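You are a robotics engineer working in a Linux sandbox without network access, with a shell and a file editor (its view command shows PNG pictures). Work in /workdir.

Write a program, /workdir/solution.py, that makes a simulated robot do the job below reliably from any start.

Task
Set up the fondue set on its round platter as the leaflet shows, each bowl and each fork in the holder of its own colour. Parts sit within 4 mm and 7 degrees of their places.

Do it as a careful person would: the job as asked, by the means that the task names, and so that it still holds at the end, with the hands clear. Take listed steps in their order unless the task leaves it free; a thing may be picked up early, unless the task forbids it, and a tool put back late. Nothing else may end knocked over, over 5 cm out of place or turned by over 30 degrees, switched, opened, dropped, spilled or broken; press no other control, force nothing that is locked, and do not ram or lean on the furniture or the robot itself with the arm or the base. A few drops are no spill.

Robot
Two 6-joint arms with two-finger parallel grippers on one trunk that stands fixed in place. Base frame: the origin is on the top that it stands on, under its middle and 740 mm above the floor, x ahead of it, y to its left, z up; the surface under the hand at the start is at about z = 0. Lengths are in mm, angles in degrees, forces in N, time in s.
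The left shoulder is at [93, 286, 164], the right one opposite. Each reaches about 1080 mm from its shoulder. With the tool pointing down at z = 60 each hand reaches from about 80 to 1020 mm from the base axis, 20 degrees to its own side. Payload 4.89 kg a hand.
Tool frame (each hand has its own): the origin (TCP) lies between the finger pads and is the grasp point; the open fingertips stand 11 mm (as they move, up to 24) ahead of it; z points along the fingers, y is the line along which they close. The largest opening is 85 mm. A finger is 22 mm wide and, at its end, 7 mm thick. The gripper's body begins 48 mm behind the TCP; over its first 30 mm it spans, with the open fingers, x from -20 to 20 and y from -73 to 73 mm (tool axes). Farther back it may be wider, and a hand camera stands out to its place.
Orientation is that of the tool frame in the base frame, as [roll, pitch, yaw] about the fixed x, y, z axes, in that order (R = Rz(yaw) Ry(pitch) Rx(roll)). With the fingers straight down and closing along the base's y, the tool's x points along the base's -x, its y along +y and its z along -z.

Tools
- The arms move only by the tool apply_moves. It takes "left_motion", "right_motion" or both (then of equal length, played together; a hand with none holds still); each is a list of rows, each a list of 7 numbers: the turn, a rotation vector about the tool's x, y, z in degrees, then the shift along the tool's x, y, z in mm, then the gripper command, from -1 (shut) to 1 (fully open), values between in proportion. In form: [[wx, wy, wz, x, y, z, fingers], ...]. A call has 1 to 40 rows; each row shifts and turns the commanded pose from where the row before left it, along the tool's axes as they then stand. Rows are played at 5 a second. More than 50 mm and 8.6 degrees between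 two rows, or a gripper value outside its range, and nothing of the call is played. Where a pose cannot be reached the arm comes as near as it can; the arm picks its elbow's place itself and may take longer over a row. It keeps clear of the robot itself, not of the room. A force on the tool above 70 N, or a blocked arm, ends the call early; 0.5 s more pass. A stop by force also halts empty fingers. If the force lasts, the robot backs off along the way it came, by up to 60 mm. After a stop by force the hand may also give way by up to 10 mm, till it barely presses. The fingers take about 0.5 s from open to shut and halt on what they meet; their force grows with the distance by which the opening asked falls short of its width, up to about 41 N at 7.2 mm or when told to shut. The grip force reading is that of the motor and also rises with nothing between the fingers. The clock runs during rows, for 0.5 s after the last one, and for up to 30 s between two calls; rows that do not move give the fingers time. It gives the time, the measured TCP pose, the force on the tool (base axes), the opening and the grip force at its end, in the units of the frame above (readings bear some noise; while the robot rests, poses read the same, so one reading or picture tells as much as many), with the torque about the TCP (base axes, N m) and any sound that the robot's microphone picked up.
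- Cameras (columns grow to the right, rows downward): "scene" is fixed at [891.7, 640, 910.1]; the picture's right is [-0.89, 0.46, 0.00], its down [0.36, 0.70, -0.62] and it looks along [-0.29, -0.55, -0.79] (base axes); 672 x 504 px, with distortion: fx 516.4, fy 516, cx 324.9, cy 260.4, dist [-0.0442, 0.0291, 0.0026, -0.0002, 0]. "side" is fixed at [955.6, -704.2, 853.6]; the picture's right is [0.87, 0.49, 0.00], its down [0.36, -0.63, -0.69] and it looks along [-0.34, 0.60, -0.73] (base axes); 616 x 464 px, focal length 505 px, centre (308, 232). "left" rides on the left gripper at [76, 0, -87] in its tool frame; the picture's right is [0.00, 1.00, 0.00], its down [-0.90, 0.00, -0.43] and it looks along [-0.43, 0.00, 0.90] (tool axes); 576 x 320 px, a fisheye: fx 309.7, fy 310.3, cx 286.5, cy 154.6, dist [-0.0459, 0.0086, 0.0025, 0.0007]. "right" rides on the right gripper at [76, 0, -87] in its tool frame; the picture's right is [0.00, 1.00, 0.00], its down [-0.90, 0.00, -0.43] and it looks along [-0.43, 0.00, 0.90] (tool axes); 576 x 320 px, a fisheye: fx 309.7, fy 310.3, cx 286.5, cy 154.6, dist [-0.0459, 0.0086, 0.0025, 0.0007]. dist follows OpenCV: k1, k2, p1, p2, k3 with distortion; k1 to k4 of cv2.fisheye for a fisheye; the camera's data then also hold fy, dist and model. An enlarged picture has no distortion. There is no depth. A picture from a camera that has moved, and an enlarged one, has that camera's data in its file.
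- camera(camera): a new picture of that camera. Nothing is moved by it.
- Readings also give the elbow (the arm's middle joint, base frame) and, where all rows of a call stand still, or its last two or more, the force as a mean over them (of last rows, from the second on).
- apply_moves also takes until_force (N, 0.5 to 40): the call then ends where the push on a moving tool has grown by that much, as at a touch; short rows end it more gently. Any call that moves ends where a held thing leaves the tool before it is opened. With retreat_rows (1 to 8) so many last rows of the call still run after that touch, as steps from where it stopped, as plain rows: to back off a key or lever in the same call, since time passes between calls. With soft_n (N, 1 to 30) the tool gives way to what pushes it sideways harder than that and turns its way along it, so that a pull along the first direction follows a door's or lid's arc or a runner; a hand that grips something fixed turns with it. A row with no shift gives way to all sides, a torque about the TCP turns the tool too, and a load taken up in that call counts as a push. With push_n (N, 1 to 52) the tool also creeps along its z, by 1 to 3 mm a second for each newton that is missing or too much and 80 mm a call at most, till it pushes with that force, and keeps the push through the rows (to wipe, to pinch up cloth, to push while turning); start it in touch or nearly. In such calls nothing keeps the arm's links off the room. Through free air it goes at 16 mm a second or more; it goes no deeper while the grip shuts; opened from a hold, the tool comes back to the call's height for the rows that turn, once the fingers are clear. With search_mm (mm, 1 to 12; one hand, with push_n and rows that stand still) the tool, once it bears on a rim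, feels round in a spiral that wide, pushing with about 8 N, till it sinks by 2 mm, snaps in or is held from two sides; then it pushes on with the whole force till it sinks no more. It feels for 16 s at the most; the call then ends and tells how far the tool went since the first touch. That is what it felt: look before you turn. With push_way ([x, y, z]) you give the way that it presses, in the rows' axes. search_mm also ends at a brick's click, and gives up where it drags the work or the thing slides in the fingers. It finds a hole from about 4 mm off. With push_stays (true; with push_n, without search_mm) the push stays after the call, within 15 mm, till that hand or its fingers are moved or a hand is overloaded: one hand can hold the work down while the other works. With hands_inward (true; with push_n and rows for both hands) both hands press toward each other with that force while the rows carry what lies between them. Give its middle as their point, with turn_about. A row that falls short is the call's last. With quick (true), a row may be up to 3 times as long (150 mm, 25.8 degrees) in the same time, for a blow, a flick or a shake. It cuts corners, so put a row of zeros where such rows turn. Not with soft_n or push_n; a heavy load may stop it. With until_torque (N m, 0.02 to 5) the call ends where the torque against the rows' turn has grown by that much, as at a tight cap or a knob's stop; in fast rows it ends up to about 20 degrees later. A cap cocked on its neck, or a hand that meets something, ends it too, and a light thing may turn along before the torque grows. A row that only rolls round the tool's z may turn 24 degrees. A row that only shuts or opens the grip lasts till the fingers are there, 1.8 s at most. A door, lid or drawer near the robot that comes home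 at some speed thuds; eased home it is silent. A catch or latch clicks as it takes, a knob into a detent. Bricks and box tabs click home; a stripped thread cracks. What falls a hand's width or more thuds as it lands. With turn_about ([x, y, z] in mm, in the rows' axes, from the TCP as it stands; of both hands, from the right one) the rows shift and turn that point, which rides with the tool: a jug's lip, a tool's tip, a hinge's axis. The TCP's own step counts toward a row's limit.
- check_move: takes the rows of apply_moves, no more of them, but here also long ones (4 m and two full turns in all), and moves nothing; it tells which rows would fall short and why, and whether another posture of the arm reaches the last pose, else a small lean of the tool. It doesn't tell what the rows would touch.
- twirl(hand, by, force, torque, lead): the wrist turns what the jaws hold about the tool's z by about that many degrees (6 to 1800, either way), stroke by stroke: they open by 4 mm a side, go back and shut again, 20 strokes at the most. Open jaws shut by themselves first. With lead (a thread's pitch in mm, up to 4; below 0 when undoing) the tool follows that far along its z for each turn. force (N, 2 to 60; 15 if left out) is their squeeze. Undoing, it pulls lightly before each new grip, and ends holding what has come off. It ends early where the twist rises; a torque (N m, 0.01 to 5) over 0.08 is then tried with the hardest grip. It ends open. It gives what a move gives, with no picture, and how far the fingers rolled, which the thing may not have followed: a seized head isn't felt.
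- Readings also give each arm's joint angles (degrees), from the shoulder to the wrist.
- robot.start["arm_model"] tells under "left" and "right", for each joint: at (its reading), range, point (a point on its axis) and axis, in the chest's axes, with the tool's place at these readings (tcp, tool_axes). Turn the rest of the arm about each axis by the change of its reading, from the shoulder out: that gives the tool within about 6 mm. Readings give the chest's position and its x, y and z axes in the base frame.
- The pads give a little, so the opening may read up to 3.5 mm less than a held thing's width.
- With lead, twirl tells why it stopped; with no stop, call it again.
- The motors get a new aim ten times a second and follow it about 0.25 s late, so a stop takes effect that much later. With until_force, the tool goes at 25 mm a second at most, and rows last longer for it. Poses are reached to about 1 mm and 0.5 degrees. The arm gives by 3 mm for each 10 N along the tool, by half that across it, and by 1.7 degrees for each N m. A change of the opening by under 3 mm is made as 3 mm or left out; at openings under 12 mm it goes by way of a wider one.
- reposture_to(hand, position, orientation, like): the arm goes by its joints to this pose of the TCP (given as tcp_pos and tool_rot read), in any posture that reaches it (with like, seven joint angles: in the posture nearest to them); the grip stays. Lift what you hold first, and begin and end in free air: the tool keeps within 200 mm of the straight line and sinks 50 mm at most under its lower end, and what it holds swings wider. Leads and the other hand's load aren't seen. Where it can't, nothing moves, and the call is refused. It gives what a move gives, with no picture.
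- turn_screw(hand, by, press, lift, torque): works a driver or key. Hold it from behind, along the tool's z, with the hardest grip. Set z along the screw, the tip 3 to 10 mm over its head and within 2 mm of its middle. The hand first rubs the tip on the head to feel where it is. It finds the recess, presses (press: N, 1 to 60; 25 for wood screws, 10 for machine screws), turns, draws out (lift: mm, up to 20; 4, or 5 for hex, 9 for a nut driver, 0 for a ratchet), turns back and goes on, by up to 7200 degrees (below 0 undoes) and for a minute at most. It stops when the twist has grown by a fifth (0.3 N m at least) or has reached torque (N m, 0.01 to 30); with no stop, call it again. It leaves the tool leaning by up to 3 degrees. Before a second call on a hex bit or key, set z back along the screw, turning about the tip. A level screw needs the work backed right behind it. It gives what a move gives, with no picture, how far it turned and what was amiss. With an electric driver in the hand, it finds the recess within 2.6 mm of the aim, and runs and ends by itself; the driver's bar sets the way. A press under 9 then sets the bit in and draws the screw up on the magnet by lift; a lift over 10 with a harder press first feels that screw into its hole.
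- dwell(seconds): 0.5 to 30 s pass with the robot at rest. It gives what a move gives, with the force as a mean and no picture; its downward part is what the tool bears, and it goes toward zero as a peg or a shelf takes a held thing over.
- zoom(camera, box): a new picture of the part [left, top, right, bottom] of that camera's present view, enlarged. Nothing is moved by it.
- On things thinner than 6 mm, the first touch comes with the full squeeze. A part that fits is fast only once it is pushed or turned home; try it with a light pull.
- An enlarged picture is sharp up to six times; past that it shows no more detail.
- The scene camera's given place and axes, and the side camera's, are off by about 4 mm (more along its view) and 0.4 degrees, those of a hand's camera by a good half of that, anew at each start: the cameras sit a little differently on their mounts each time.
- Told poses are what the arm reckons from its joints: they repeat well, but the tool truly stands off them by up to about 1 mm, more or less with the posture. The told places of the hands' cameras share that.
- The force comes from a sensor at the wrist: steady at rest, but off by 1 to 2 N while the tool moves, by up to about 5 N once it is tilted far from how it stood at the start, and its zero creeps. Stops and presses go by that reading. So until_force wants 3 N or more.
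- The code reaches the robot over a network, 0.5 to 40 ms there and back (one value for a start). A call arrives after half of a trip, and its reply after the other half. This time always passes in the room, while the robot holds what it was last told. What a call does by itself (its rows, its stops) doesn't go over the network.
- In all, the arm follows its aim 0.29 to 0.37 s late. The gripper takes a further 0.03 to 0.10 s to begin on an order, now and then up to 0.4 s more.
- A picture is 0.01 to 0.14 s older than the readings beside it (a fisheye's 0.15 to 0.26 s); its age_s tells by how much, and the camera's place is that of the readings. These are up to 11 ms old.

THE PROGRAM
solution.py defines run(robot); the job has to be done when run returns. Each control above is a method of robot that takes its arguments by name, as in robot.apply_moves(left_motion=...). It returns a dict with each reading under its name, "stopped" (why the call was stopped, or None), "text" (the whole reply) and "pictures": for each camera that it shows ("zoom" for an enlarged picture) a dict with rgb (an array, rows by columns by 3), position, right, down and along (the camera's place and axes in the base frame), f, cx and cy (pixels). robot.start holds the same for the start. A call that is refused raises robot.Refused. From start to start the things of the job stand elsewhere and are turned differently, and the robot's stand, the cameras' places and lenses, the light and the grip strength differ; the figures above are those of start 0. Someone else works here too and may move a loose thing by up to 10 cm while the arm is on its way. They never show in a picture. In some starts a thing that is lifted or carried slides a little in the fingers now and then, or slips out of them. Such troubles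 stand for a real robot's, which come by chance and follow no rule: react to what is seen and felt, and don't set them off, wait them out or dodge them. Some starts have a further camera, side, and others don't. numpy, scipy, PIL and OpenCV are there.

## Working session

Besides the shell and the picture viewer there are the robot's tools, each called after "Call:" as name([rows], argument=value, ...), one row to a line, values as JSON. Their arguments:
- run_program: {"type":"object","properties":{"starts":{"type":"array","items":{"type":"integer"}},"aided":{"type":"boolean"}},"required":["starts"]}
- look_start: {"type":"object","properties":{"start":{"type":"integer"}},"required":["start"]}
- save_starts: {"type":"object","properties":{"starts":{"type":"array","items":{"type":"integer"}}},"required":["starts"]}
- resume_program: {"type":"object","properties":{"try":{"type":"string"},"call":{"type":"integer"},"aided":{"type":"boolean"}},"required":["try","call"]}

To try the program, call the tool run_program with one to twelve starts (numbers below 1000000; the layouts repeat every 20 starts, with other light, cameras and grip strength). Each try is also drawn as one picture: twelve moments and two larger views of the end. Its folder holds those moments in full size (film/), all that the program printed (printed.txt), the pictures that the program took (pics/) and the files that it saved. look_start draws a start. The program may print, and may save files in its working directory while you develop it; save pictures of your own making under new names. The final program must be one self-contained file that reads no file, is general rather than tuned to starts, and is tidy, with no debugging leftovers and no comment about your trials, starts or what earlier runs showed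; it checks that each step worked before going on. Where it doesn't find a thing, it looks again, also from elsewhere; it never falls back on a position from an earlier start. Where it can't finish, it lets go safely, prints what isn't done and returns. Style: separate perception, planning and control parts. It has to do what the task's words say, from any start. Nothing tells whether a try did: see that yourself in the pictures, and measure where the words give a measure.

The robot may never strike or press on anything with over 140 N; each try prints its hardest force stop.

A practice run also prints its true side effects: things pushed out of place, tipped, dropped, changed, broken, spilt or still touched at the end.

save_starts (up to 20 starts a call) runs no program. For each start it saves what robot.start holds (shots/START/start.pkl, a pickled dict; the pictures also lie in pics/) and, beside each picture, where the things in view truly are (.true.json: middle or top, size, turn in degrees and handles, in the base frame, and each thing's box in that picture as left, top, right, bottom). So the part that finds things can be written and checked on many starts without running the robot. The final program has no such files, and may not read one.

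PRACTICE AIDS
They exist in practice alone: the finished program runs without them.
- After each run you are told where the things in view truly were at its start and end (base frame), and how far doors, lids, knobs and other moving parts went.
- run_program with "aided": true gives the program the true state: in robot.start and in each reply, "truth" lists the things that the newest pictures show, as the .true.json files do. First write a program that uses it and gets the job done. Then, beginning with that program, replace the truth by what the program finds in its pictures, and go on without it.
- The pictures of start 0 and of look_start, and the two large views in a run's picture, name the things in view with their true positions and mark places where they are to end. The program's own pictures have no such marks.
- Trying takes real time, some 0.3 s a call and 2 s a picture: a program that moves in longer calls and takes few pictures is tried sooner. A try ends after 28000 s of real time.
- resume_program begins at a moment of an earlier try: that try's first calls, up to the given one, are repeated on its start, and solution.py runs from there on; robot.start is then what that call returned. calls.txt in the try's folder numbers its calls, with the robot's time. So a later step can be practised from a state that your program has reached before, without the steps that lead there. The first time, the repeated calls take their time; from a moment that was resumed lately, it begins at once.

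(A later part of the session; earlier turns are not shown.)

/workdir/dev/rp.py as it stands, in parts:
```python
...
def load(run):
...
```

```bash
cd /workdir; cat src/7_job.py
```

```text
# =============================================================================
# The job
# =============================================================================

class Job:
    """Finds the parts, fits them one by one in the leaflet's order, and checks each step."""
    SWEEP = ((520, 410, 20), (400, 410, 25), (400, 150, 25), (520, 150, 20), (630, 150, 12), (630, 410, 12))
    TRIES = 6

    def __init__(self, robot):
        self.arms = [Arm(robot, side) for side in ("left", "right")]
        self.scene = Scene()

    # ---- getting about

    def rise(self, arm):
        arm.move(shift(z=max(0, 330 - arm.pose[2, 3])) @ arm.pose, rest=0)

    def park(self, arm):
        if not arm.parked:
            self.rise(arm)
            arm.move(camera_at(450, 480 * arm.sign, 470), rest=0)
            arm.parked = True

    def take_turn(self, arm):
        for other in self.arms:
            if other is not arm:
                self.park(other)
        arm.parked = False

    def travel(self, arm, goal, terrain, part=None):
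        load = np.zeros((0, 3))
        if part:
            load = carry(part.held, np.vstack([carry(at, solid.skin[::7]) for solid, at in part.kind.model]))
        arm.move(*route(terrain, arm.limb, arm.pose, goal, max(arm.opening, arm.asked), load))

    # ---- looking round

    def sweep(self):
        """Views from above of the whole table, as a list for each arm."""
        views = {}
        for arm in self.arms:
            self.take_turn(arm)
            self.rise(arm)
            arm.asked, views[arm] = WIDEST, []
            for x, y, pitch in self.SWEEP:
                arm.move(camera_at(x, y * arm.sign, 470, pitch=pitch))
                views[arm].append(arm.look())
        return views

    def calibrate(self, arm):
        """Finds where the hand's camera really sits, from views of the platter with the hand turned."""
        self.take_turn(arm)
        x, y = self.scene.platter[:2, 3]
        for height in (260, 280):
            views = []
            for tool in [camera_at(x - 40, y, height + 160, pitch=18)] + [
                    shift(x, y, height) @ turn(z=yaw) @ DOWN @ shift(50, aside)
                    for yaw, aside in ((-90, 0), (0, -90), (0, 90), (90, 0))]:
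                arm.move(tool)
                views.append(arm.look())
            solved = hand_eye(views, self.scene.platter)
            if solved:
                arm.mount, self.scene.platter = solved
                trace("calibrated", arm.side, pt(solved[0]), pt(solved[1]))
                return views
        raise Mishap(f"the {arm.side} camera could not be calibrated")

    def survey(self):
        """The first look round: finds the platter, calibrates the cameras on it, and finds all else."""
        scene, sweeps = self.scene, self.sweep()
        views = sum(sweeps.values(), [])
        scene.platter = find_platter(Overview(views))
        if scene.platter is None:
            raise Mishap("the platter was not found")
        for arm in self.arms:
            arm.white = white_of(sweeps[arm])
            close = self.calibrate(arm)
            for view in sweeps[arm]:
                view.mount, view.white = arm.mount, arm.white
        scene.parts = parts_list(holder_colours(close, scene.platter, RING_PLACES, 27.2, 6),
                                 holder_colours(close, scene.platter, TUBE_PLACES, 8.7, 60))
        scene.parts[-5:] = sorted(scene.parts[-5:], key=lambda part: scene.seat_of(part)[1, 3])
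        del close
        self.locate(views)

    def take_stock(self):
        """Looks round again and brings the whole scene up to date."""
        scene, views = self.scene, sum(self.sweep().values(), [])
        found = fit(views, scene.assembly(), scene.platter, (10, 10, 0, 0, 0, 4))
        trace("stock", pt(found.pose), found.score)
        platter = found.pose if found.score > 0.2 else find_platter(Overview(views))
        if platter is None:
            raise Mishap("the platter was not found")
        scene.platter = platter
        self.locate(views)

    def locate(self, views):
        """Notes where the leaflet and the loose parts are, and which fitted parts have left their places."""
        scene, overview = self.scene, Overview(views)
        leaflet = find_leaflet(views, scene.platter)
        if leaflet:
            scene.leaflet = leaflet_points(leaflet.pose, 1.5)
            for arm in self.arms:
                arm.limb.obstacle = leaflet_points(leaflet.pose, 15)
        for part in scene.parts:
            part.pose = part.pose if part.fitted else None
        for part in sorted(scene.parts, key=lambda part: (part.sort == "cup", -part.kind.radius)):
            if part.fitted and not self.seems_gone(views, part):
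                continue
            pose = self.spot(overview, part)
            if pose is not None and not (part.fitted and apart(pose, scene.pose_of(part)) < 5):
                part.pose, part.fitted = pose, False
                if part.in_stand:
                    scene.note_stand(part)

    def seems_gone(self, views, part):
        kind, scene = part.kind, self.scene
        lean = 8 * (part.sort == "fork")
        found = fit(views, kind.model, scene.pose_of(part), (2, 2, 1, lean, lean, 0), scene.solids(part), count=1000)
        trace("  there?", part.name, found.score, len(found.scores))
        return bool(found.scores) and found.score < 0.15

    def spot(self, overview, part):
        """The pose of a loose part, if the overview shows it; places where it proved not to be count less."""
        def merit(found):
            return found.merit - 0.1 * sum(apart(found.pose, pose) < 10 for pose in part.missed_at)

        def allowed(place):
            return self.scene.is_vacant(place, part)

        fits = find_parts(overview, part.kind, part.paint, allowed)
        if part.kind.bar and max(map(merit, fits), default=0) < 0.9:
            fits += find_lying(overview, part.kind, part.paint, allowed)
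        trace("  spot", part.name, *[x for f in sorted(fits, key=merit)[:-3:-1] for x in (pt(f.pose), f.score, f.paint)])
        fits = [found for found in fits if found.score > 0.2 and found.paint > 0.45]
        return max(fits, key=merit).pose if fits else None

    # ---- taking a part up

    def plan_grip(self, arm, part, planned=None):
        scene = self.scene
        grip, cost = choose_grip(scene.terrain(part), scene.terrain(part, part.holder), arm.limb,
                                 part.kind, part.pose, scene.seat_of(part), planned)
        if grip is None:
            raise Mishap("there is no room to take hold of it")
        trace("grip", part.name, pt(part.pose @ grip @ DOWN), cost)
        return grip

    def inspect(self, arm, part, grip):
        """Looks at a loose part from the side and from over its grip, and ends hovering there."""
        kind, terrain, others = part.kind, self.scene.terrain(), self.scene.solids(part)
        views = []
        for tool in viewpoints(terrain, arm.limb, part.pose, kind, part.raised(kind.clearance) @ grip, arm.asked):
            self.travel(arm, tool, terrain)
            views.append(arm.look(surroundings(kind, part.pose, 12)))
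        found = close_fit(views, kind, part.pose, others)
        trace("inspect", part.name, pt(found.pose), np.array(found.scores) * 100, painted(views, part.paint, found.pose))
        if len(found.scores) < 2 or min(found.scores) < 0.2:
            part.missed_at.append(part.pose)
            raise Mishap("it is not where it was seen")
        part.pose = found.pose
        if part.in_stand:
            self.scene.note_stand(part)

    def pick(self, arm, part):
        """Takes the part up and notes its pose in the tool frame."""
        kind = part.kind
        arm.asked = min(WIDEST, kind.width + APPROACH)
        grip = self.plan_grip(arm, part)
        for _ in range(3):
            self.inspect(arm, part, grip)
            planned, grip = grip, self.plan_grip(arm, part, grip)
            if np.array_equal(planned, grip):
                break
        else:
            grip = planned
        tool = part.pose @ grip
        arm.move(part.raised(kind.clearance - 14) @ grip)
        touched = arm.feel(tool, 6, 5)
        trace("at grip", touched, (inv(tool) @ arm.pose)[:3, 3], arm.force)
        if touched and norm(arm.pose[:3, 3] - tool[:3, 3]) > 3:
            raise Mishap("the fingers met something on the way down")
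        view = arm.look(surroundings(kind, part.pose, 8))
        found = fit([view], kind.shown(part.pose), part.pose, (3, 3, 2, 1, 1, 2 * bool(kind.period)),
                    self.scene.solids(part), (0, 0, kind.tips), count=1000)
        trace("  confirm", pt(inv(part.pose) @ found.pose), found.score, painted([view], part.paint, found.pose))
        if found.score < 0.22:
            raise Mishap("it is no longer between the fingers")
        lying_in_hand = inv(arm.pose) @ part.pose
        arm.set_fingers(kind.width - 12, 4)
        part.held = squeezed(lying_in_hand, grip)
        self.check_hold(arm, part)
        arm.move(part.raised(kind.stand.height + 12 if part.in_stand else 20) @ inv(lying_in_hand), stride=10)
        trace("lifted", arm.opening, arm.force)
        self.check_hold(arm, part)

    def check_hold(self, arm, part):
        if not arm.holds(part.kind.width):
            raise Mishap("the fingers do not hold it")

    # ---- setting a part down

    def see_held(self, arm, part, goal):
        """Looks at the held part over its goal and updates its pose in the fingers, which it may have slid in."""
        self.check_hold(arm, part)
        views = [arm.look(np.vstack([surroundings(part.kind, pose, 10) for pose in (arm.pose @ part.held, goal)])),
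                 arm.look()]
        part.held = held_pose(views, part.kind, part.held)
        return views

    def see_platter(self, views, part, pose):
        """Updates the platter's pose from views in which this part, at this pose, may hide some of it."""
        scene = self.scene
        found = fit(views, scene.assembly(part), scene.platter, (6, 6, 3, 0, 0, 3), placed(part.kind.model, pose))
        trace("  platter", pt(found.pose), np.array(found.scores) * 100)
        if found.score < 0.2:
            raise Mishap("the platter is not where it was seen")
        scene.platter = found.pose

    def lower(self, arm, part, goal, attempt=0):
        """Lowers the held part by touch, at one small offset after another; tells whether it went home."""
        kind = part.kind
        for offset in offsets(kind.play, attempt):
            tool = shift(*offset) @ goal @ inv(part.held)
            above = shift(z=kind.depth + 4) @ tool
            arm.move(shift(z=max(0, above[2, 3] - arm.pose[2, 3])) @ arm.pose, above, stride=10)
            touched = arm.feel(tool if kind.fall else shift(z=-5) @ tool, 5, 1.5)
            self.check_hold(arm, part)
            gap = arm.pose[2, 3] - tool[2, 3]
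            trace("    gap", touched, (arm.pose - goal @ inv(part.held))[:3, 3], arm.force)
            if gap <= SEATED:
                return touched or kind.fall > 0
        return False

    def seat(self, arm, part):
        """Carries the part to its holder, lowers it until it is home, and lets go."""
        scene, kind = self.scene, part.kind
        spin, cost = choose_spin(scene.terrain(part, part.holder), arm.limb, kind, scene.seat_of(part), part.held)

        def goal(height=0.0):
            return shift(z=kind.fall + height) @ scene.seat_of(part) @ turn(z=spin)

        trace("seat", pt(goal() @ inv(part.held) @ DOWN), cost)
        self.travel(arm, goal(kind.depth + HOVER) @ inv(part.held), scene.terrain(part), part)
        for attempt in range(4):
            views = self.see_held(arm, part, goal())
            self.see_platter(views, part, arm.pose @ part.held)
            spin = heading(inv(scene.seat_of(part)) @ arm.pose @ part.held) if not kind.period else spin
            if self.lower(arm, part, goal(), attempt):
                part.pose, part.fitted = inv(scene.platter) @ scene.seat_of(part) @ turn(z=spin), True
                return self.let_go(arm, part)
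            hover = goal(kind.depth + HOVER) @ inv(part.held)
            arm.move(shift(z=hover[2, 3] - arm.pose[2, 3]) @ arm.pose, stride=10)
        raise Mishap("it does not go into its holder")

    def let_go(self, arm, part):
        kind, part.held = part.kind, None
        arm.set_fingers(max(arm.asked, max(arm.opening, kind.width) + RELEASE))
        arm.move(shift(z=kind.clearance + 5) @ arm.pose, stride=15)

    def verify(self, arm, part):
        """Looks whether the part that was let go sits in its place."""
        scene, kind = self.scene, part.kind
        arm.set_fingers(WIDEST)
        views = [arm.look(), arm.look(surroundings(kind, scene.pose_of(part), 14))]
        part.fitted = False
        local, part.pose = part.pose, None
        self.see_platter(views, part, scene.platter @ local)
        found = seated_fit(views[1], kind, part.paint, scene.platter @ local, scene.solids())
        if found is None:
            raise Mishap("it does not sit in its place")
        part.pose, part.fitted = inv(scene.platter) @ found.pose, True

    def put_back(self, arm, part):
        """Sets a held part down where it was taken from."""
        goal = part.home()
        rise = part.kind.stand.height + 12 if part.in_stand else 20
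        self.travel(arm, shift(z=rise) @ goal @ inv(part.held), self.scene.terrain(part), part)
        self.see_held(arm, part, goal)
        if not (part.in_stand and any(self.lower(arm, part, goal, attempt) for attempt in range(3))):
            arm.feel(shift(z=-15) @ goal @ inv(part.held), 5, 2)

    def free_hand(self, arm, part):
        """After a mishap: sets down what the hand holds, opens it and draws it back."""
        arm.rest()
        if part.held is not None and arm.holds(part.kind.width):
            try:
                self.put_back(arm, part)
            except Mishap:
                if arm.holds(part.kind.width):
                    arm.feel(shift(z=-(arm.pose @ part.held)[2, 3] - 5) @ arm.pose, 5, 4)
        self.let_go(arm, part)

    # ---- the whole

    def install(self, part):
        """One try at fitting a part; tells whether it was then seen in its place."""
        if part.pose is None:
            print(f"{part.name}: not found")
            return False
        arm = min(self.arms, key=lambda arm: norm(part.pose[:2, 3] - arm.limb.base))
        self.take_turn(arm)
        try:
            self.pick(arm, part)
            self.seat(arm, part)
            self.verify(arm, part)
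            return True
        except Mishap as mishap:
            print(f"{part.name}: {mishap}")
            trace("MISHAP", part.name, mishap)
            self.free_hand(arm, part)
            return False

    def assemble(self):
        """Fits the parts in order. After each mishap, and at the end, everything is looked over again."""
        tries = Counter()
        while missing := [part for part in self.scene.parts if not part.fitted]:
            tries[missing[0]] += 1
            if tries[missing[0]] > self.TRIES:
                return
            if not self.install(missing[0]) or len(missing) == 1:
                self.take_stock()

    def run(self):
        try:
            self.survey()
            self.assemble()
        except Mishap as mishap:
            print(f"Stopped: {mishap}")
        for arm in self.arms:
            with suppress(Mishap):
                self.park(arm)
        missing = [part.name for part in self.scene.parts if not part.fitted]
        if missing or not self.scene.parts:
            print("Not done:", ", ".join(missing) or "everything")
        else:
            print("The fondue set is complete.")


def run(robot):
    Job(robot).run()
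```

```bash
cd /workdir; ls runs | tail -20; cat dev/t.sh; cat dev/truth.py; cat dev/rp.py; cat dev/wrap.py; W=170 dev/t.sh 021_start12 | grep -n "" | sed -n 20,130p
```

```text
013_start0
013_start3
014_start0
014_start11
014_start12
014_start3
014_start7
014_start9
015_start7
016_start7
017_start7
018_start7
019_start7
020_start7
021_start0
021_start11
021_start12
021_start3
021_start7
021_start9
#!/bin/bash
# t.sh run [from-call]
cat /workdir/runs/$1*/trace.txt | sed 's/^\[\([0-9]*\) t[0-9]*\]/\1/' | awk -v a=${2:-0} -v b=${3:-99999} '($1+0>=a && $1+0<=b) || $1+0==0' | cut -c1-${W:-140}
# truth.py run [from] [to] : prints every change of the true state in an aided recording
import sys; exec(open('/workdir/dev/rp.py').read())
C=load(sys.argv[1]); a=int(sys.argv[2]) if len(sys.argv)>2 else 0; b=int(sys.argv[3]) if len(sys.argv)>3 else 9999
last=set()
for i,(n,kw,r) in enumerate(C):
    T=r.get('truth') or []
    if isinstance(T,dict): T=T.get('things',[])
    now={(t['name'].split()[-1],tuple(int(x) for x in t['centre']),int(t['tilt'])) for t in T}
    new=[t for t in sorted(now) if not any(t[0]==u[0] and norm(np.subtract(t[1],u[1]))<1.5 and abs(t[2]-u[2])<2 for u in last)]
    if new and a<=i<=b: print(i,'; '.join(f'{t[0]} {t[1]} t{t[2]}' for t in new))
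    last|=now
# offline helpers: loads src into this namespace, reads recorded runs, draws overlays
import glob,pickle,sys,time
_fs=sorted(glob.glob('/workdir/src/[1-7]*.py'))
for _f in _fs: exec(compile(open(_f).read(),_f,'exec'))
View.rgb=property(lambda s: np.clip(s.image,0,255).astype(np.uint8))
np.set_printoptions(precision=2,suppress=True,linewidth=200)
def trace(*a): print(*[round(float(x),2) if isinstance(x,(float,np.floating)) else x for x in a])
def pt(T): return '(%.1f %.1f %.1f h%.1f t%.1f)' % (*T[:3, 3], heading(T), tilt(T))
def load(run):
    d=glob.glob(f'/workdir/runs/{run}*')[0] if not run.startswith('/') else run
    f=open(glob.glob(d+'/**/calls.pkl',recursive=True)[0],'rb'); out=[]
    while True:
        try: n,kw,rep=pickle.load(f)
        except Exception: break
        for p in rep.get('pictures',{}).values(): p['rgb']=cv2.imdecode(p['rgb'],1)
        out.append((n,kw,rep))
    return out
class Fake:
    class Refused(Exception): pass
    def __init__(s,calls): s.start=calls[0][2]; s.calls=calls; s.n=0
    def __getattr__(s,name):
        def call(**kw):
            s.n+=1
            if s.n>=len(s.calls) or s.calls[s.n][0]!=name: raise SystemExit(f'diverged at {s.n}')
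            return s.calls[s.n][2]
        return call
def views(calls):
    arms={h:Arm(Fake(calls),h) for h in('left','right')}; V={}
    for i,(n,kw,rep) in enumerate(calls):
        if n=='apply_moves':
            for h in arms:
                if h+'_motion' in kw: arms[h].reading=rep
        if n=='zoom':
            p=rep['pictures']['zoom']; a=arms.get(kw['camera'])
            V[i]=View(p,camera_pose(p)@inv(a.told_mount),a.mount,a.opening) if a else View(p,camera_pose(p),np.eye(4)); V[i].side=kw['camera']
    return V
def draw(v,items=(),tag='',mask=False):
    im=v.rgb.copy()
    if mask: im[v.free<.5]//=2; im[v.free<.5]+=np.uint8([0,0,90])
    for m,T in items:
        o=Outline(v,m,T)
        if len(o.points):
            for u in o.pixels(T[None])[0]: cv2.circle(im,(int(u[0]*16),int(u[1]*16)),14,(0,255,255),-1,cv2.LINE_AA,4)
    cv2.putText(im,str(tag),(3,16),0,.55,(255,255,0),2); return im
def sheet(ims,cols=4,sz=400,out='/workdir/v/a.png'):
    L=[]
    for im in ims:
        k=sz/max(im.shape[:2]); im=cv2.resize(im,None,fx=k,fy=k,interpolation=cv2.INTER_AREA); c=np.zeros((sz,sz,3),np.uint8); c[:im.shape[0],:im.shape[1]]=im[:sz,:sz]; L.append(c)
    while len(L)%cols: L.append(np.zeros_like(L[0]))
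    cv2.imwrite(out,np.vstack([np.hstack(L[i:i+cols]) for i in range(0,len(L),cols)])[...,::-1])
def replay(run,until=None):
    """replays the job on a recording; returns job, views (all looks in order, with .n), calls"""
    C=load(run); rb=Fake(C); job=Job(rb); V={}
    old=Arm.look
    def look(s,*a,**k):
        v=old(s,*a,**k); v.n=rb.n; v.side=s.side; V[rb.n]=v; return v
    Arm.look=look
    try: (getattr(job,until) if until else job.run)()
    except (SystemExit,Exception) as e: print('replay ended:',repr(e))
    Arm.look=old
    return job,V,C
def cal_views(run):
    """views with calibrated mounts and white, without replaying the job"""
    C=load(run); V=views(C); ks=[k for k in V if V[k].side!='scene']; S=[V[k] for k in ks[:12]]
    pl=find_platter(Overview(S,(230,-620),(820,620))); P={}
    for h,a,b in(('left',0,12),('right',6,17)):
        m,P[h]=hand_eye([V[k] for k in ks[b:b+5]],pl); w=white_of(S[a:a+6])
        for v in V.values():
            if v.side==h: v.mount=m; v.white=w
    return V,P,C


# ---- development wrapper (records every call) ----
import pickle as _pk, traceback as _tb, time as _time
class _Rec:
    def __init__(s, robot):
        s._r = robot; s.start = robot.start; s.Refused = robot.Refused; s._f = open('calls.pkl', 'wb'); s.n = 0; s.t = 0
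        s._put('start', {}, robot.start)
    def _put(s, name, kw, rep):
        rep = dict(rep)
        if 'pictures' in rep: rep['pictures'] = {k: dict(v, rgb=cv2.imencode('.png', np.asarray(v['rgb']))[1]) for k, v in rep['pictures'].items()}
        _pk.dump((name, kw, rep), s._f); s._f.flush()
    def __getattr__(s, name):
        def call(**kw):
            rep = getattr(s._r, name)(**kw); s.n += 1; s.t = rep.get('time', s.t); s._put(name, kw, rep); return rep
        return call
_REC = [None]
def trace(*a):
    np.set_printoptions(precision=1, suppress=True, linewidth=200)
    print(f'[{_REC[0].n} t{_REC[0].t:.0f}]', *[round(float(x), 2) if isinstance(x, (float, np.floating)) else x for x in a], file=_LOG, flush=True)
def pt(T): return '(%.1f %.1f %.1f h%.1f t%.1f)' % (*T[:3, 3], heading(T), tilt(T))
_run = run
def run(robot):
    global _LOG
    _LOG = open('trace.txt', 'w')
    _REC[0] = _Rec(robot); t0 = _time.process_time()
    try: _run(_REC[0])
    except Exception: _tb.print_exc(); _tb.print_exc(file=_LOG)
    print('calls', _REC[0].n, 'sim', _REC[0].t, 'cpu', round(_time.process_time() - t0))
20:54   spot blue fork (598.9 440.6 9.9 h-0.0 t0.0) 0.43 0.99 (507.0 132.3 10.9 h0.0 t0.0) 0.29 0.36
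21:54   spot cup (419.0 -211.2 12.1 h0.0 t0.0) 0.36 0.99 (421.2 -217.5 1.5 h-0.2 t7.7) 0.24 1.0
22:54 grip cup (419.0 -211.2 43.1 h30.0 t0.0) 13.32
23:58 inspect cup (419.0 -210.7 12.0 h-0.0 t0.0) [51.4 48.9] 0.94
24:58 grip cup (419.0 -210.7 43.0 h30.0 t0.0) 8.32
25:60 at grip False [-0.1  0.3  0.3] [-0.9  0.6  0.6]
26:61   confirm (0.2 0.0 -0.7 h-0.0 t0.1) 0.51 0.6
27:63 lifted 56.0 [-0.5  0.8 -0.4]
28:63 seat (528.7 4.5 52.7 h75.1 t0.2) 13.3
29:66   held [-0.1 -0.3 -0.1] [ 0.1 -0.   0. ] 0.49 [-0.1 -0.4 -0.1] [ 0.3 -0.   0. ] 0.5
30:66   platter (528.7 4.6 -0.1 h-0.0 t0.0) [39.2 40. ]
31:68     gap True [ 0.2 -0.3  0.2] [ 0.  -0.1  1.4]
32:73   platter (528.8 4.4 0.0 h-0.0 t0.0) [39.2 38. ]
33:73   verify (-0.0 1.4 -0.1 h0.0 t0.0) 0.5 (-0.0 1.4 -0.2 h0.0 t0.1) 0.5 0.97
34:73 grip tin (506.2 -207.7 44.8 h30.0 t0.0) 2.48
35:77 inspect tin (506.1 -207.2 12.0 h-0.0 t0.0) [64.8 64.6] 0.99
36:77 grip tin (506.1 -207.2 44.8 h30.0 t0.0) -2.52
37:79 at grip False [ 0.4  0.7 -0.4] [-0.5  0.4  0.8]
38:80   confirm (0.1 0.1 -0.6 h-0.0 t0.1) 0.77 0.84
39:82 lifted 45.2 [-0.7 -0.3  0.1]
40:82 seat (527.5 5.1 79.2 h44.9 t0.0) 2.48
41:85   held [-0.1 -0.4  0.2] [ 0.  -0.3  0. ] 0.55 [-0.2 -0.4  0.5] [ 0.1 -0.8  0. ] 0.55
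42:85   platter (528.5 4.5 0.0 h0.0 t0.0) [46.8 43. ]
43:87     gap False [ 0.1  0.5 -0.2] [ 0.3 -1.5  1. ]
44:92   platter (528.6 4.1 -0.5 h0.1 t0.0) [39.8 47.5]
45:92   verify (0.6 -1.3 -0.1 h-0.0 t0.0) 0.73 (1.0 -0.9 -0.8 h0.0 t0.6) 0.73 0.98
46:92 grip crown (703.9 -450.6 35.1 h-45.0 t10.0) 6.08
47:96 inspect crown (702.2 -446.3 10.2 h-2.7 t25.3) [34.1 33. ] 0.95
48:96 grip crown (704.7 -449.6 36.4 h-59.7 t4.9) 28.08
49:100 inspect crown (702.3 -446.7 10.7 h-3.5 t28.2) [57.4 53.2] 0.99
50:100 grip crown (705.1 -451.5 36.7 h-60.3 t1.8) 27.8
51:102 at grip False [-0.2  0.   0.1] [-0.8  0.3  1.4]
52:103   confirm (0.1 0.1 -0.8 h-0.0 t0.1) 0.54 0.98
53:105 lifted 58.0 [-0.3  0.3  0. ]
54:105 seat (524.1 -1.0 75.1 h60.0 t30.1) 2.18
55:108   held [ 0.2 -0.4  0.4] [-0.2  0.9  0. ] 0.48 [ 0.3 -0.4  0.3] [-0.5  1.2  0. ] 0.49
56:108   platter (529.2 4.9 -0.4 h0.1 t0.0) [40.7 35.2]
57:110     gap True [0.2 0.3 5. ] [-2.2  0.   0.7]
58:112     gap True [-0.7  0.3  5.1] [-2.1 -0.3  0.6]
59:114     gap True [ 0.4 -1.   5.2] [-1.7  0.4  0.7]
60:116     gap True [1.5 0.9 4.9] [-2.3  0.6  0.6]
61:118     gap True [-2.3  0.2  5.1] [-1.5  0.9  0.1]
62:120     gap True [ 2.1 -1.3  5.3] [-2.   0.3 -0.6]
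63:122     gap True [-0.6  2.   5.2] [-1.8 -0.2 -0.3]
64:124     gap True [-0.6 -1.7  5. ] [-1.8  0.7 -0.1]
65:127   held [ 0.  -0.  -0.1] [-0.2  0.4  0. ] 0.51 [ 0.1 -0.1 -0.2] [-0.4  0.5  0. ] 0.51
66:127   platter (529.4 4.8 0.1 h0.1 t0.0) [42.6 34.2]
67:129     gap True [ 1.1 -0.2  4.6] [-1.8  0.3 -0.2]
68:131     gap True [-1.5 -0.1  4.9] [-1.5  1.3  0. ]
69:133     gap True [ 1.7 -1.  -1.1] [-2.   0.7  0.2]
70:138   platter (529.1 5.2 -0.2 h0.1 t0.0) [36.3 37.9]
71:138   verify (-0.6 -0.5 -0.2 h0.0 t0.0) 0.5 (-0.7 -0.3 -0.1 h-0.0 t0.3) 0.5 0.98
72:140 grip leg (679.6 290.7 79.6 h-60.0 t0.0) 0.16
73:144 inspect leg (679.8 290.9 13.0 h-0.0 t0.0) [59.5 66.7] 1.0
74:144 grip leg (679.8 290.9 79.6 h-60.0 t0.0) -4.84
75:146 at grip False [ 0.6  0.1 -0.7] [ 0.7 -0.4  0.5]
76:147   confirm (0.1 -0.0 -0.4 h-0.0 t0.1) 0.64 0.99
77:149 lifted 14.0 [ 0.4 -0.5 -1.2]
78:149 seat (460.6 5.5 90.1 h-45.2 t0.1) 0.0
79:152   held [ 0.6 -1.1  0.5] [0.1 0.1 0. ] 0.37 [ 0.6 -1.2  0.6] [0.2 0.1 0. ] 0.37
80:152   platter (530.0 4.0 0.3 h-0.0 t0.0) [39.4 41.1]
81:154     gap True [-0.3  0.4 -0.8] [-0.7 -1.1 -1.2]
82:159   platter (529.7 4.0 0.1 h0.0 t0.0) [42.7 51. ]
83:159   verify (0.3 0.5 -0.1 h0.0 t0.0) 0.63 (0.5 0.2 -0.5 h-0.0 t0.1) 0.64 0.99
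84:159 grip leg (679.8 336.4 79.1 h60.0 t0.0) 0.32
85:163 inspect leg (680.1 336.8 13.0 h0.0 t0.0) [52.2 60.6] 1.0
86:163 grip leg (680.1 336.8 79.6 h60.0 t0.0) -4.68
87:165 at grip False [ 0.1 -0.2  0.9] [ 0.6 -0.2  0. ]
88:166   confirm (-0.0 -0.1 -0.3 h0.0 t0.1) 0.65 0.99
89:168 lifted 14.0 [ 0.4  0.2 -1.4]
90:168 seat (563.6 -54.8 88.8 h-45.4 t0.2) 0.0
91:171   held [-0.5 -1.2 -0.3] [-0.1 -0.3 -0. ] 0.34 [-0.9 -1.2 -0. ] [-0.1 -0.1 -0. ] 0.34
92:171   platter (529.9 3.8 -0.3 h0.1 t0.0) [44.8 45. ]
93:173     gap True [-0.5  0.7  0.6] [-1.3 -1.   1.1]
94:178   platter (530.0 3.9 -0.6 h0.0 t0.0) [46.4 52.3]
95:178   verify (-0.2 0.2 -0.0 h-0.0 t0.0) 0.64 (-0.1 0.2 0.0 h0.0 t0.1) 0.64 0.99
96:178 grip leg (679.8 379.7 78.9 h90.0 t10.0) 4.88
97:182 inspect leg (680.2 382.5 13.0 h-0.0 t0.0) [63.7 57.5] 1.0
98:182 grip leg (680.2 379.6 79.8 h90.0 t10.0) -0.12
99:184 at grip False [ 0.4 -0.9  0.7] [-0.7 -0.4  0.7]
100:185   confirm (-0.1 0.3 -0.3 h0.0 t0.1) 0.59 0.99
101:187 lifted 14.0 [ 0.1 -0.5 -1.2]
102:187 seat (563.2 65.9 88.5 h-74.7 t10.0) 0.11
103:190   held [-0.5 -1.2 -0.3] [-0.1 -0.5  0. ] 0.32 [-0.4 -1.2  1.7] [-0.1 -1.8  0. ] 0.34
104:190   platter (529.9 3.8 0.4 h0.1 t0.0) [39.6 40.1]
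105:192     gap True [-0.3  0.4 10.1] [ 0.  -0.6 -1.2]
106:194     gap True [-0.6  0.   8.8] [-0.5  0.3 -1.9]
107:196     gap True [ 0.3 -0.7  9.4] [ 0.  -0.6 -1.8]
108:198     gap True [0.4 0.  9.9] [-0.2 -0.5 -1.4]
109:200     gap True [-0.1 -0.2  0.3] [-0.4 -0.8  0.2]
110:205   platter (532.1 6.2 -0.1 h0.3 t0.0) [33.9 32.5]
111:205   verify (1.8 -1.7 -0.1 h-0.0 t0.0) 0.18 (-2.7 -12.4 2.8 h0.3 t9.4) 0.25 0.16
112:205 MISHAP leg it does not sit in its place
113:236 stock (531.8 6.1 -0.1 h0.2 t0.0) 0.37
114:236   spot guard (464.3 353.6 10.3 h0.0 t0.0) 0.4 1.0 (466.9 346.3 5.2 h-0.0 t0.0) 0.21 1.0
115:236   spot trivet (655.5 -234.0 12.5 h1.0 t0.0) 0.54 1.0 (639.1 -236.5 10.2 h18.9 t0.0) 0.13 0.4
116:236   spot pan (506.3 -448.6 12.2 h113.1 t0.0) 0.59 0.86 (803.0 -339.6 13.4 h67.1 t0.0) 0.07 0.59
117:236   there? crown 0.55 6
118:236   spot red bowl (507.1 212.9 11.9 h-0.0 t0.0) 0.54 0.9 (410.3 2.6 -3.4 h0.3 t8.7) 0.45 0.98
119:236   spot yellow bowl (596.5 332.4 11.7 h-0.0 t0.0) 0.54 0.93 (494.7 -106.5 -2.2 h0.0 t0.0) 0.36 0.76
120:236   spot green bowl (679.9 213.0 12.3 h-0.0 t0.0) 0.52 0.94 (632.5 -59.4 -2.5 h0.6 t12.2) 0.39 0.79
121:236   spot blue bowl (324.6 248.7 -0.7 h0.0 t0.0) 0.5 0.93 (630.5 81.5 -1.6 h0.7 t12.9) 0.49 0.72
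122:236   spot purple bowl (593.1 213.0 12.1 h0.0 t0.0) 0.49 0.94 (489.8 117.8 -2.7 h0.1 t9.9) 0.38 0.76
123:236   there? tin 0.0 0
124:236   there? leg 0.16 4
125:236   there? leg 0.12 5
126:236   spot leg (574.2 -30.6 29.1 h76.1 t89.2) 0.4 0.99 (478.8 95.6 29.1 h-112.7 t89.2) 0.38 1.0
127:236   spot leg (574.2 -30.6 29.1 h76.1 t89.2) 0.4 0.99 (478.8 95.6 29.1 h-112.7 t89.2) 0.38 1.0
128:236   spot yellow fork (560.4 440.4 6.5 h0.0 t0.0) 0.39 0.97 (511.4 -54.6 8.1 h0.0 t0.0) 0.15 0.41
129:236   spot red fork (637.4 440.8 10.6 h0.0 t0.0) 0.39 0.99 (464.2 13.0 14.8 h0.0 t0.0) 0.19 0.32
130:236   spot green fork (712.5 440.9 7.5 h0.0 t0.0) 0.45 0.98 (247.7 566.2 7.5 h-0.0 t0.0) 0.27 0.97
```

```bash
cd /workdir; python3 dev/truth.py 021_start12 186 210; cat > /tmp/a.py <<'E'
exec(open('/workdir/dev/rp.py').read())
C=load('021_start12')
for i in list(range(153,158))+list(range(172,177))+list(range(188,206)):
    n,kw,r=C[i]
    if n=='apply_moves':
        rows=np.array(kw['left_motion'])
        print(i,len(rows),{k:v for k,v in kw.items() if k!='left_motion'},'g%.1f'%((rows[-1,6]+1)*42.5),'t%.1f'%r['time'],np.array(r['left_tcp_pos']),np.array(r['left_tool_rot']),np.array(r['left_force']),np.array(r['left_moment']),r['left_grip_width'],r['left_grip_force'],(r['stopped'] or '')[:30], [k for k in r if 'sound' in k], 'pics',list(r.get('pictures',{})))
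    else: print(i,n)
for i in (200,201,202): print(C[i][2]['text'][:1500]); print('--')
E
python3 /tmp/a.py
```

```text
187 leg (681, 384, 83) t0
188 leg (564, 62, 96) t0
191 leg (565, 62, 84) t0
192 leg (565, 63, 79) t1
193 leg (565, 62, 84) t2
200 leg (565, 62, 69) t3
201 crown (534, 8, 58) t0; cup (533, 8, 39) t0; leg (461, 54, 29) t90; leg (589, 15, 29) t90; leg (643, -11, 32) t85; platter (532, 7, 41) t0; tin (535, 8, 37) t0
202 leg (586, 15, 29) t90
153 5 {} g2.0 t296.2 [462.8   5.3 106.2] [179.9   0.  134.8] [-0.3 -0.1 -0.7] [-0.01 -0.05  0.01] 14.0 33.3  [] pics []
154 14 {'until_force': 5} g2.0 t299.7 [462.5   5.3  90.3] [179.9   0.  134.7] [-0.7 -1.1 -1.2] [0.07 0.01 0.01] 14.0 33.0 stopped in row 14 (left hand): [] pics []
155 3 {} g22.0 t301.2 [462.7   5.4  90.2] [179.9   0.  134.7] [ 0.1 -0.9 -0.2] [0.12 0.02 0.  ] 22.0 0.1  [] pics []
156 8 {} g22.0 t303.5 [462.7   5.2 168.5] [179.9   0.  134.7] [-0.4 -0.4 -1. ] [ 0.04 -0.05 -0.01] 22.0 0.1  [] pics []
157 3 {} g85.0 t305.2 [462.9   5.3 169.1] [-180.    -0.1  134.7] [-0.6 -0.4 -0.9] [ 0.03 -0.07 -0.02] 85.2 0.1  [] pics []
172 5 {} g2.0 t333.0 [564.  -54.4 103.2] [179.8  -0.5 134.9] [-0.5  0.2 -0.9] [-0.04 -0.06 -0.02] 14.0 32.8  [] pics []
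173 14 {'until_force': 5} g2.0 t336.3 [564.  -53.1  88.7] [-179.6   -0.6  134.9] [-1.3 -1.   1.1] [0.07 0.02 0.01] 14.0 32.1 stopped in row 14 (left hand): [] pics []
174 3 {} g22.0 t337.8 [565.1 -52.4  88.9] [-179.6   -0.6  134.9] [-0.9 -1.   0.1] [ 0.14 -0.13  0.  ] 22.0 0.0  [] pics []
175 8 {} g22.0 t340.1 [564.9 -53.1 167.5] [-179.6   -0.6  134.9] [ 0.7 -0.3 -0.7] [ 0.03  0.09 -0.03] 22.0 0.1  [] pics []
176 3 {} g85.0 t341.8 [564.8 -53.1 167.3] [-179.6   -0.6  134.9] [ 0.3  0.  -0.7] [-0.01  0.04 -0.02] 85.2 0.1  [] pics []
188 33 {} g2.0 t368.3 [562.9  66.2 116.6] [-179.9    9.7  105.3] [-0.1 -0.4 -1.2] [0.04 0.   0.01] 14.0 32.8  [] pics []
189 zoom
190 zoom
191 5 {} g2.0 t370.7 [564.   66.5 104.2] [-179.9    9.7  105.3] [-0.2 -0.3 -1.5] [ 0.02 -0.02  0.01] 14.0 33.0  [] pics []
192 14 {'until_force': 5} g2.0 t372.5 [563.7  66.9  99.2] [-179.9    9.7  105.3] [ 0.  -0.6 -1.2] [ 0.07 -0.01  0.01] 14.0 33.0 stopped in row 6 (left hand):  [] pics []
193 4 {} g2.0 t374.0 [564.   66.1 103.7] [179.7   9.1 105.2] [ 0.3 -0.3 -1.7] [ 0.01  0.05 -0.03] 14.0 32.9  [] pics []
194 14 {'until_force': 5} g2.0 t375.9 [563.4  66.5  97.9] [179.9   9.1 105.2] [-0.5  0.3 -1.9] [-0.06 -0.06  0.01] 14.0 33.0 stopped in row 7 (left hand):  [] pics []
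195 4 {} g2.0 t377.4 [564.9  66.3 104.4] [-179.7    9.8  105.3] [ 0.4  0.  -2.1] [-0.02  0.06 -0.03] 14.0 33.4  [] pics []
196 14 {'until_force': 5} g2.0 t379.4 [564.3  65.8  98.5] [-179.7    9.8  105.3] [ 0.  -0.6 -1.8] [ 0.07  0.   -0.01] 14.0 33.8 stopped in row 7 (left hand):  [] pics []
197 4 {} g2.0 t380.9 [564.7  66.9 104. ] [179.8   9.6 105.2] [-0.8  0.  -2.1] [-0.04 -0.13  0.01] 14.0 33.1  [] pics []
198 14 {'until_force': 5} g2.0 t382.8 [564.4  66.5  99. ] [-180.     9.1  105.3] [-0.2 -0.5 -1.4] [ 0.04 -0.04  0.  ] 14.0 32.8 stopped in row 7 (left hand):  [] pics []
199 4 {} g2.0 t384.3 [563.   67.  104.2] [179.8   9.6 105.2] [ 0.1 -0.8 -2.1] [ 0.06  0.01 -0.02] 14.0 32.6  [] pics []
200 14 {'until_force': 5} g2.0 t387.6 [563.9  66.3  89.4] [-179.6    9.3  105.3] [-0.4 -0.8  0.2] [ 0.08 -0.1  -0.01] 14.0 32.8 stopped in row 14 (left hand): [] pics []
201 3 {} g22.0 t389.1 [563.9  66.3  89.4] [-179.6    9.3  105.3] [-0.9 -0.4 -0.4] [ 0.01 -0.13  0.01] 22.0 0.1  [] pics []
202 8 {} g22.0 t391.4 [563.4  66.7 168.1] [-179.6    9.3  105.3] [-0.1 -0.3 -1.1] [ 0.   -0.03 -0.02] 22.0 0.0  [] pics []
203 3 {} g85.0 t393.1 [563.4  66.7 167.9] [-179.6    9.3  105.3] [ 0.  -0.2 -1.3] [-0.01 -0.01 -0.02] 84.8 0.0  [] pics []
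204 zoom
205 zoom
time: 387.6
left_tcp_pos: [563.9, 66.3, 89.4]
left_tool_rot: [-179.6, 9.3, 105.3]
left_force: [-0.4, -0.8, 0.2]
left_moment: [0.08, -0.1, -0.01]
left_grip_width: 14.0
left_grip_force: 32.8
left_joint angles: [19.3, 22.2, 0.0, 105.2, 132.3, 82.1, -55.0]
left_elbow: [208.8, 359.9, 557.9]
right_tcp_pos: [482.2, -480.0, 359.1]
right_tool_rot: [-179.9, -25.5, -180.0]
right_force: [0.0, 0.3, 2.2]
right_moment: [0.01, -0.13, 0.04]
right_grip_width: 85.2
right_grip_force: 0.0
right_joint angles: [-21.1, 4.1, 0.0, 81.5, 61.6, 99.0, -19.2]
right_elbow: [91.1, -424.0, 588.0]
left joints allow a turn about the tool's z of: [120.0, -230.0]
chest position: [0.0, -0.0, 163.9]
chest axes: [[1.0, 0.0, 0.0], [0.0, 1.0, 0.0], [0.0, 0.0, 1.0]]
stopped in row 14 (left hand): the force on the tool changed by as much as was asked; the commanded pose now lies on the row's line, as far along as the tool got
--
time: 389.1
left_tcp_pos: [563.9, 66.3, 89.4]
left_tool_rot: [-179.6, 9.3, 105.3]
left_force: [-0.9, -0.4, -0.4]
left_mean force: [-0.53, -0.58, -0.29]
left_moment: [0.01, -0.13, 0.01]
left_grip_width: 22.0
left_grip_force: 0.1
left_joint angles: [19.3, 22.2, 0.0, 105.2, 132.3, 82.1, -55.0]
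left_elbow: [208.8, 359.9, 557.9]
right_tcp_pos: [482.2, -480.0, 359.1]
right_tool_rot: [-179.9, -25.5, -180.0]
right_force: [-0.1, 0.2, 2.4]
right_mean force: [-0.07, 0.14, 2.14]
right_moment: [0.02, -0.15, 0.04]
right_grip_width: 85.2
right_grip_force: 0.0
right_joint angles: [-21.1, 4.1, 0.0, 81.5, 61.6, 99.0, -19.2]
right_elbow: [91.1, -424.0, 588.0]
left joints allow a turn about the tool's z of: [120.0, -230.0]
chest position: [0.0, -0.0, 163.9]
chest axes: [[1.0, 0.0, 0.0], [0.0, 1.0, 0.0], [0.0, 0.0, 1.0]]
heard: thud
--
time: 391.4
left_tcp_pos: [563.4, 66.7, 168.1]
left_tool_rot: [-179.6, 9.3, 105.3]
left_force: [-0.1, -0.3, -1.1]
left_mean force: [0.03, -0.33, -1.0]
left_moment: [0.0, -0.03, -0.02]
left_grip_width: 22.0
left_grip_force: 0.0
left_joint angles: [19.3, 16.4, 0.0, 99.9, 121.3, 82.1, -55.1]
left_elbow: [171.0, 373.9, 572.0]
right_tcp_pos: [482.2, -480.0, 359.1]
right_tool_rot: [-179.9, -25.5, -180.0]
right_force: [0.0, 0.1, 2.4]
right_mean force: [-0.08, 0.16, 2.15]
right_moment: [0.04, -0.14, 0.03]
right_grip_width: 85.2
right_grip_force: 0.0
right_joint angles: [-21.1, 4.1, 0.0, 81.5, 61.6, 99.0, -19.2]
right_elbow: [91.1, -424.0, 588.0]
left joints allow a turn about the tool's z of: [120.0, -230.0]
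chest position: [0.0, -0.0, 163.9]
chest axes: [[1.0, 0.0, 0.0], [0.0, 1.0, 0.0], [0.0, 0.0, 1.0]]
--
```

```bash
cd /workdir; cat > /tmp/a.py <<'E'
exec(open('/workdir/dev/rp.py').read())
C=load('021_start12')
T=C[191][2]['truth']
for t in T:
    if any(k in t['name'] for k in('leg','platter','crown','cup')): print(t)
for i in range(187,202):
    T=C[i][2].get('truth') or []
    print(i,[(t['centre'],t['tilt']) for t in T if 'leg' in t['name'] and t['centre'][1]>30 and t['centre'][1]<100])
E
python3 /tmp/a.py; for r in 0 3 7 9 11 12; do echo == $r; W=130 dev/t.sh 021_start$r/ | awk '/grip leg/{f=1} /grip trivet|stock/{f=0} f' | grep -E "gap|held|seat|verify"; done 2>&1 | cut -c1-120 | head -120
```

```text
{'name': 'fondue platter', 'centre': [530.0, 5.0, 41.0], 'size': [300.0, 300.0, 82.0], 'yaw': 90.0, 'tilt': 0, 'foot_top_z': [0.0, 82.0]}
{'name': 'burner cup', 'centre': [529.0, 5.0, 39.0], 'size': [56.0, 56.0, 34.0], 'yaw': 135.0, 'tilt': 0, 'foot_top_z': [22.0, 56.0]}
{'name': 'burner crown', 'centre': [530.0, 6.0, 58.0], 'size': [58.0, 55.0, 16.0], 'yaw': 151.0, 'tilt': 0, 'foot_top_z': [50.0, 66.0]}
{'name': 'trivet leg', 'centre': [462.0, 5.0, 69.0], 'size': [14.0, 14.0, 92.0], 'yaw': 105.0, 'tilt': 0, 'foot_top_z': [23.0, 115.0]}
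{'name': 'trivet leg', 'centre': [564.0, -54.0, 69.0], 'size': [14.0, 14.0, 92.0], 'yaw': -15.0, 'tilt': 0, 'foot_top_z': [23.0, 115.0]}
{'name': 'trivet leg', 'centre': [565.0, 62.0, 84.0], 'size': [14.0, 14.0, 92.0], 'yaw': -75.0, 'tilt': 0, 'foot_top_z': [38.0, 130.0]}
187 []
188 [([564.0, 62.0, 96.0], 0)]
189 [([564.0, 62.0, 96.0], 0)]
190 [([564.0, 62.0, 96.0], 0)]
191 [([565.0, 62.0, 84.0], 0)]
192 [([565.0, 63.0, 79.0], 1)]
193 [([565.0, 62.0, 84.0], 2)]
194 [([565.0, 62.0, 78.0], 2)]
195 [([566.0, 62.0, 84.0], 1)]
196 [([565.0, 62.0, 78.0], 3)]
197 [([566.0, 63.0, 84.0], 3)]
198 [([566.0, 62.0, 79.0], 3)]
199 [([564.0, 63.0, 84.0], 3)]
200 [([565.0, 62.0, 69.0], 3)]
201 [([461.0, 54.0, 29.0], 90)]
== 0
cat: '/workdir/runs/021_start0/*/trace.txt': No such file or directory
== 3
cat: '/workdir/runs/021_start3/*/trace.txt': No such file or directory
== 7
cat: '/workdir/runs/021_start7/*/trace.txt': No such file or directory
== 9
cat: '/workdir/runs/021_start9/*/trace.txt': No such file or directory
== 11
cat: '/workdir/runs/021_start11/*/trace.txt': No such file or directory
== 12
cat: '/workdir/runs/021_start12/*/trace.txt': No such file or directory
```

```bash
cd /workdir; for r in 0 3 7 9 11 12; do echo == $r; W=130 dev/t.sh 021_start$r | awk '/grip leg/{f=1} /grip trivet|stock/{f=0} f' | grep -E "gap|held|seat|platter|verify" | sed -E 's/(held [^]]*\] [^]]*\] [0-9.]*).*/\1/; s/(verify [^)]*\)).*/\1/; s/(platter [^)]*\)).*/\1/' | tr -s ' ' | tr '\n' '|' | sed 's/|\([0-9]* seat\)/\n\1/g'; echo; done 2>&1 | cut -c1-520
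```

```text
== 0
160 seat (469.3 6.9 89.2 h-45.6 t0.1) 0.0|163 held [-0.4 1. -0.2] [ 0.2 -0.3 0. ] 0.38|163 platter (537.4 6.8 0.1 h-0.9 t0.0)|165 gap True [0.2 0.1 0.2] [-0.6 -0.2 1.1]|170 platter (537.5 6.9 0.1 h-0.8 t0.0)|170 verify (-0.0 0.4 -0.0 h-0.0 t0.0)
179 seat (570.6 -52.4 89.1 h-45.4 t0.3) 0.0|182 held [0.5 0.9 0.5] [0.1 0.1 0. ] 0.35|182 platter (537.5 6.9 -0.3 h-0.9 t0.0)|184 gap True [-0.2 -0.1 0. ] [ 0. -0.3 1.5]|189 platter (537.4 6.7 -0.4 h-0.9 t0.0)|189 verify (0.1 -0.3 0.1 h0.0 t0.0)
198 seat (571.5 68.3 89.2 h-75.6 t10.3) 0.12|201 held [0.5 0.9 0.2] [-0.1 0.5 0. ] 0.37|201 platter (537.5 6.6 0.4 h-0.9 t0.0)|203 gap True [ 0.5 -0.6 -1.1] [-0.4 0.8 0.7]|208 platter (537.5 6.4 0.3 h-0.8 t0.0)|208 verify (0.0 -0.5 -0.1 h0.0 t0.0)|
== 3
147 seat (461.8 -0.4 89.5 h-44.9 t0.1) 0.0|150 held [-0.7 0.8 -0.5] [-0.2 -0.3 -0. ] 0.5|150 platter (527.7 0.5 0.4 h0.5 t0.0)|152 gap True [ 0.8 -0.5 -0. ] [0.1 0.1 0.4]|157 platter (528.1 0.4 0.4 h0.5 t0.0)|157 verify (-0.2 0.0 -0.1 h0.0 t0.0)
166 seat (562.8 -58.4 90.6 h-44.8 t0.1) 0.0|169 held [0.2 0.8 0.3] [-0.1 -0.1 -0. ] 0.47|169 platter (528.1 0.2 -0.2 h0.6 t0.0)|171 gap True [0.4 0. 0. ] [ 0.3 -0.2 0.4]|176 platter (528.0 0.4 -0.2 h0.5 t0.0)|176 verify (-0.2 -0.4 -0.1 h-0.0 t0.0)
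185 seat (560.5 63.4 90.0 h-74.6 t10.1) 0.11|188 held [0.1 0.8 0.2] [ 0.1 0.4 -0. ] 0.44|188 platter (528.0 0.1 0.3 h0.5 t0.0)|190 gap True [ 0.5 -0.3 -0.4] [ 0.1 -0.8 0.7]|195 platter (528.1 0.0 0.4 h0.6 t0.0)|195 verify (0.4 -0.6 -0.1 h0.0 t0.0)|
== 7
147 seat (478.7 13.1 89.3 h-44.8 t0.0) 0.0|150 held [-0.4 0.3 -0.1] [-0. -0.3 -0. ] 0.58|150 platter (544.6 14.3 0.5 h0.1 t0.0)|152 gap True [ 0.3 -0.2 -0.1] [0.8 0.3 0.7]|157 platter (544.9 14.5 0.2 h0.1 t0.0)|157 verify (-0.5 0.2 -0.1 h0.0 t0.0)
166 seat (579.3 -44.5 90.3 h-44.5 t0.1) 0.0|169 held [-0.2 0.3 0. ] [ 0.1 -0.1 0. ] 0.51|169 platter (544.9 14.6 -0.1 h0.1 t0.0)|171 gap True [ 0.4 -0.2 0.2] [ 0.3 0.1 -0.5]|176 platter (544.9 14.4 -0.1 h0.1 t0.0)|176 verify (-0.2 -0.1 -0.1 h0.0 t0.0)
185 seat (577.9 76.5 88.9 h-74.5 t9.8) 0.12|188 held [-0. 0.2 0. ] [-0.1 -0.3 0. ] 0.54|188 platter (544.8 14.6 0.6 h0.1 t0.0)|190 gap True [ 0.3 -0.3 -0.3] [0.6 0.2 0.1]|195 platter (544.9 14.7 0.7 h0.2 t0.0)|195 verify (-0.1 -0.7 -0.2 h0.0 t0.0)|
== 9
128 seat (477.8 6.5 88.7 h-45.3 t0.1) 0.0|131 held [-0.7 0.5 -0.4] [-0.1 -0.6 -0. ] 0.46|131 platter (543.6 8.3 0.1 h-0.0 t0.0)|133 gap True [ 0.1 -0.3 0.6] [-0.6 0.1 0.6]|138 platter (543.6 8.2 0.2 h-0.0 t0.0)|138 verify (-0.3 0.4 -0.1 h0.0 t0.0)
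147 seat (577.5 -50.7 90.1 h-44.8 t0.0) 0.0|150 held [0.1 0.5 0.1] [-0.1 -0. -0. ] 0.45|150 platter (543.5 8.1 -0.0 h-0.2 t0.0)|152 gap True [ 0.6 -0.8 0.5] [-0.5 0.5 1.1]|157 platter (543.4 7.9 -0.3 h-0.1 t0.0)|157 verify (0.0 -0.2 -0.0 h0.0 t0.0)
166 seat (576.9 69.3 89.3 h-75.1 t9.9) 0.12|169 held [0.1 0.5 0.1] [ 0. -0.3 -0. ] 0.43|169 platter (543.8 7.7 -0.1 h-0.1 t0.0)|171 gap True [0. 0.3 0.3] [ 0.2 -0.3 1.5]|176 platter (543.8 7.8 0.1 h-0.0 t0.0)|176 verify (0.2 -0.4 -0.1 h0.0 t0.0)|
== 11
272 seat (461.6 7.7 89.7 h-45.2 t0.2) 0.0|275 held [0. 0.5 0.3] [ 0.1 -0.5 0. ] 0.56|275 platter (529.5 5.6 0.0 h-0.0 t0.0)|277 gap True [ 0.1 -0.2 -0.3] [0.2 0.4 1. ]|282 platter (529.5 5.7 -0.0 h0.1 t0.0)|282 verify (-0.5 -0.1 -0.1 h-0.0 t0.0)
291 seat (563.6 -53.2 90.0 h-44.9 t0.1) 0.0|294 held [0.5 0.4 0.6] [ 0.2 -0.2 0. ] 0.57|294 platter (529.4 5.9 -0.7 h-0.0 t0.0)|296 gap True [ 0.3 0.4 -0.2] [0.2 1.4 1.4]|301 platter (529.4 5.6 -0.1 h-0.0 t0.0)|301 verify (0.1 -0.3 -0.1 h0.0 t0.0)
310 seat (562.7 67.2 88.9 h-75.3 t10.3) 0.11|313 held [0.2 0.4 0.4] [ 0.1 0.2 -0. ] 0.52|313 platter (529.6 5.2 -0.3 h-0.0 t0.0)|315 gap True [ 0.3 0. -0.5] [-0.1 0.7 1.8]|320 platter (529.4 5.5 -0.3 h0.0 t0.0)|320 verify (0.5 0.0 -0.1 h0.0 t0.0)|
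== 12
149 seat (460.6 5.5 90.1 h-45.2 t0.1) 0.0|152 held [ 0.6 -1.1 0.5] [0.1 0.1 0. ] 0.37|152 platter (530.0 4.0 0.3 h-0.0 t0.0)|154 gap True [-0.3 0.4 -0.8] [-0.7 -1.1 -1.2]|159 platter (529.7 4.0 0.1 h0.0 t0.0)|159 verify (0.3 0.5 -0.1 h0.0 t0.0)
168 seat (563.6 -54.8 88.8 h-45.4 t0.2) 0.0|171 held [-0.5 -1.2 -0.3] [-0.1 -0.3 -0. ] 0.34|171 platter (529.9 3.8 -0.3 h0.1 t0.0)|173 gap True [-0.5 0.7 0.6] [-1.3 -1. 1.1]|178 platter (530.0 3.9 -0.6 h0.0 t0.0)|178 verify (-0.2 0.2 -0.0 h-0.0 t0.0)
187 seat (563.2 65.9 88.5 h-74.7 t10.0) 0.11|190 held [-0.5 -1.2 -0.3] [-0.1 -0.5 0. ] 0.32|190 platter (529.9 3.8 0.4 h0.1 t0.0)|192 gap True [-0.3 0.4 10.1] [ 0. -0.6 -1.2]|194 gap True [-0.6 0. 8.8] [-0.5 0.3 -1.9]|196 gap True [ 0.3 -0.7 9.4] [ 0. -0.6 -1.8]|198 gap True [0.4 0. 9.9] [-0.2 -0.5 -1.4]|200 gap True [-0.1 -0.2 0.3] [-0.4 -0.8 0.2]|205 platter (532.1 6.2 -0.1 h0.3 t0.0)|205 verify (1.8 -1.7 -0.1 h-0.0 t0.0)|
```

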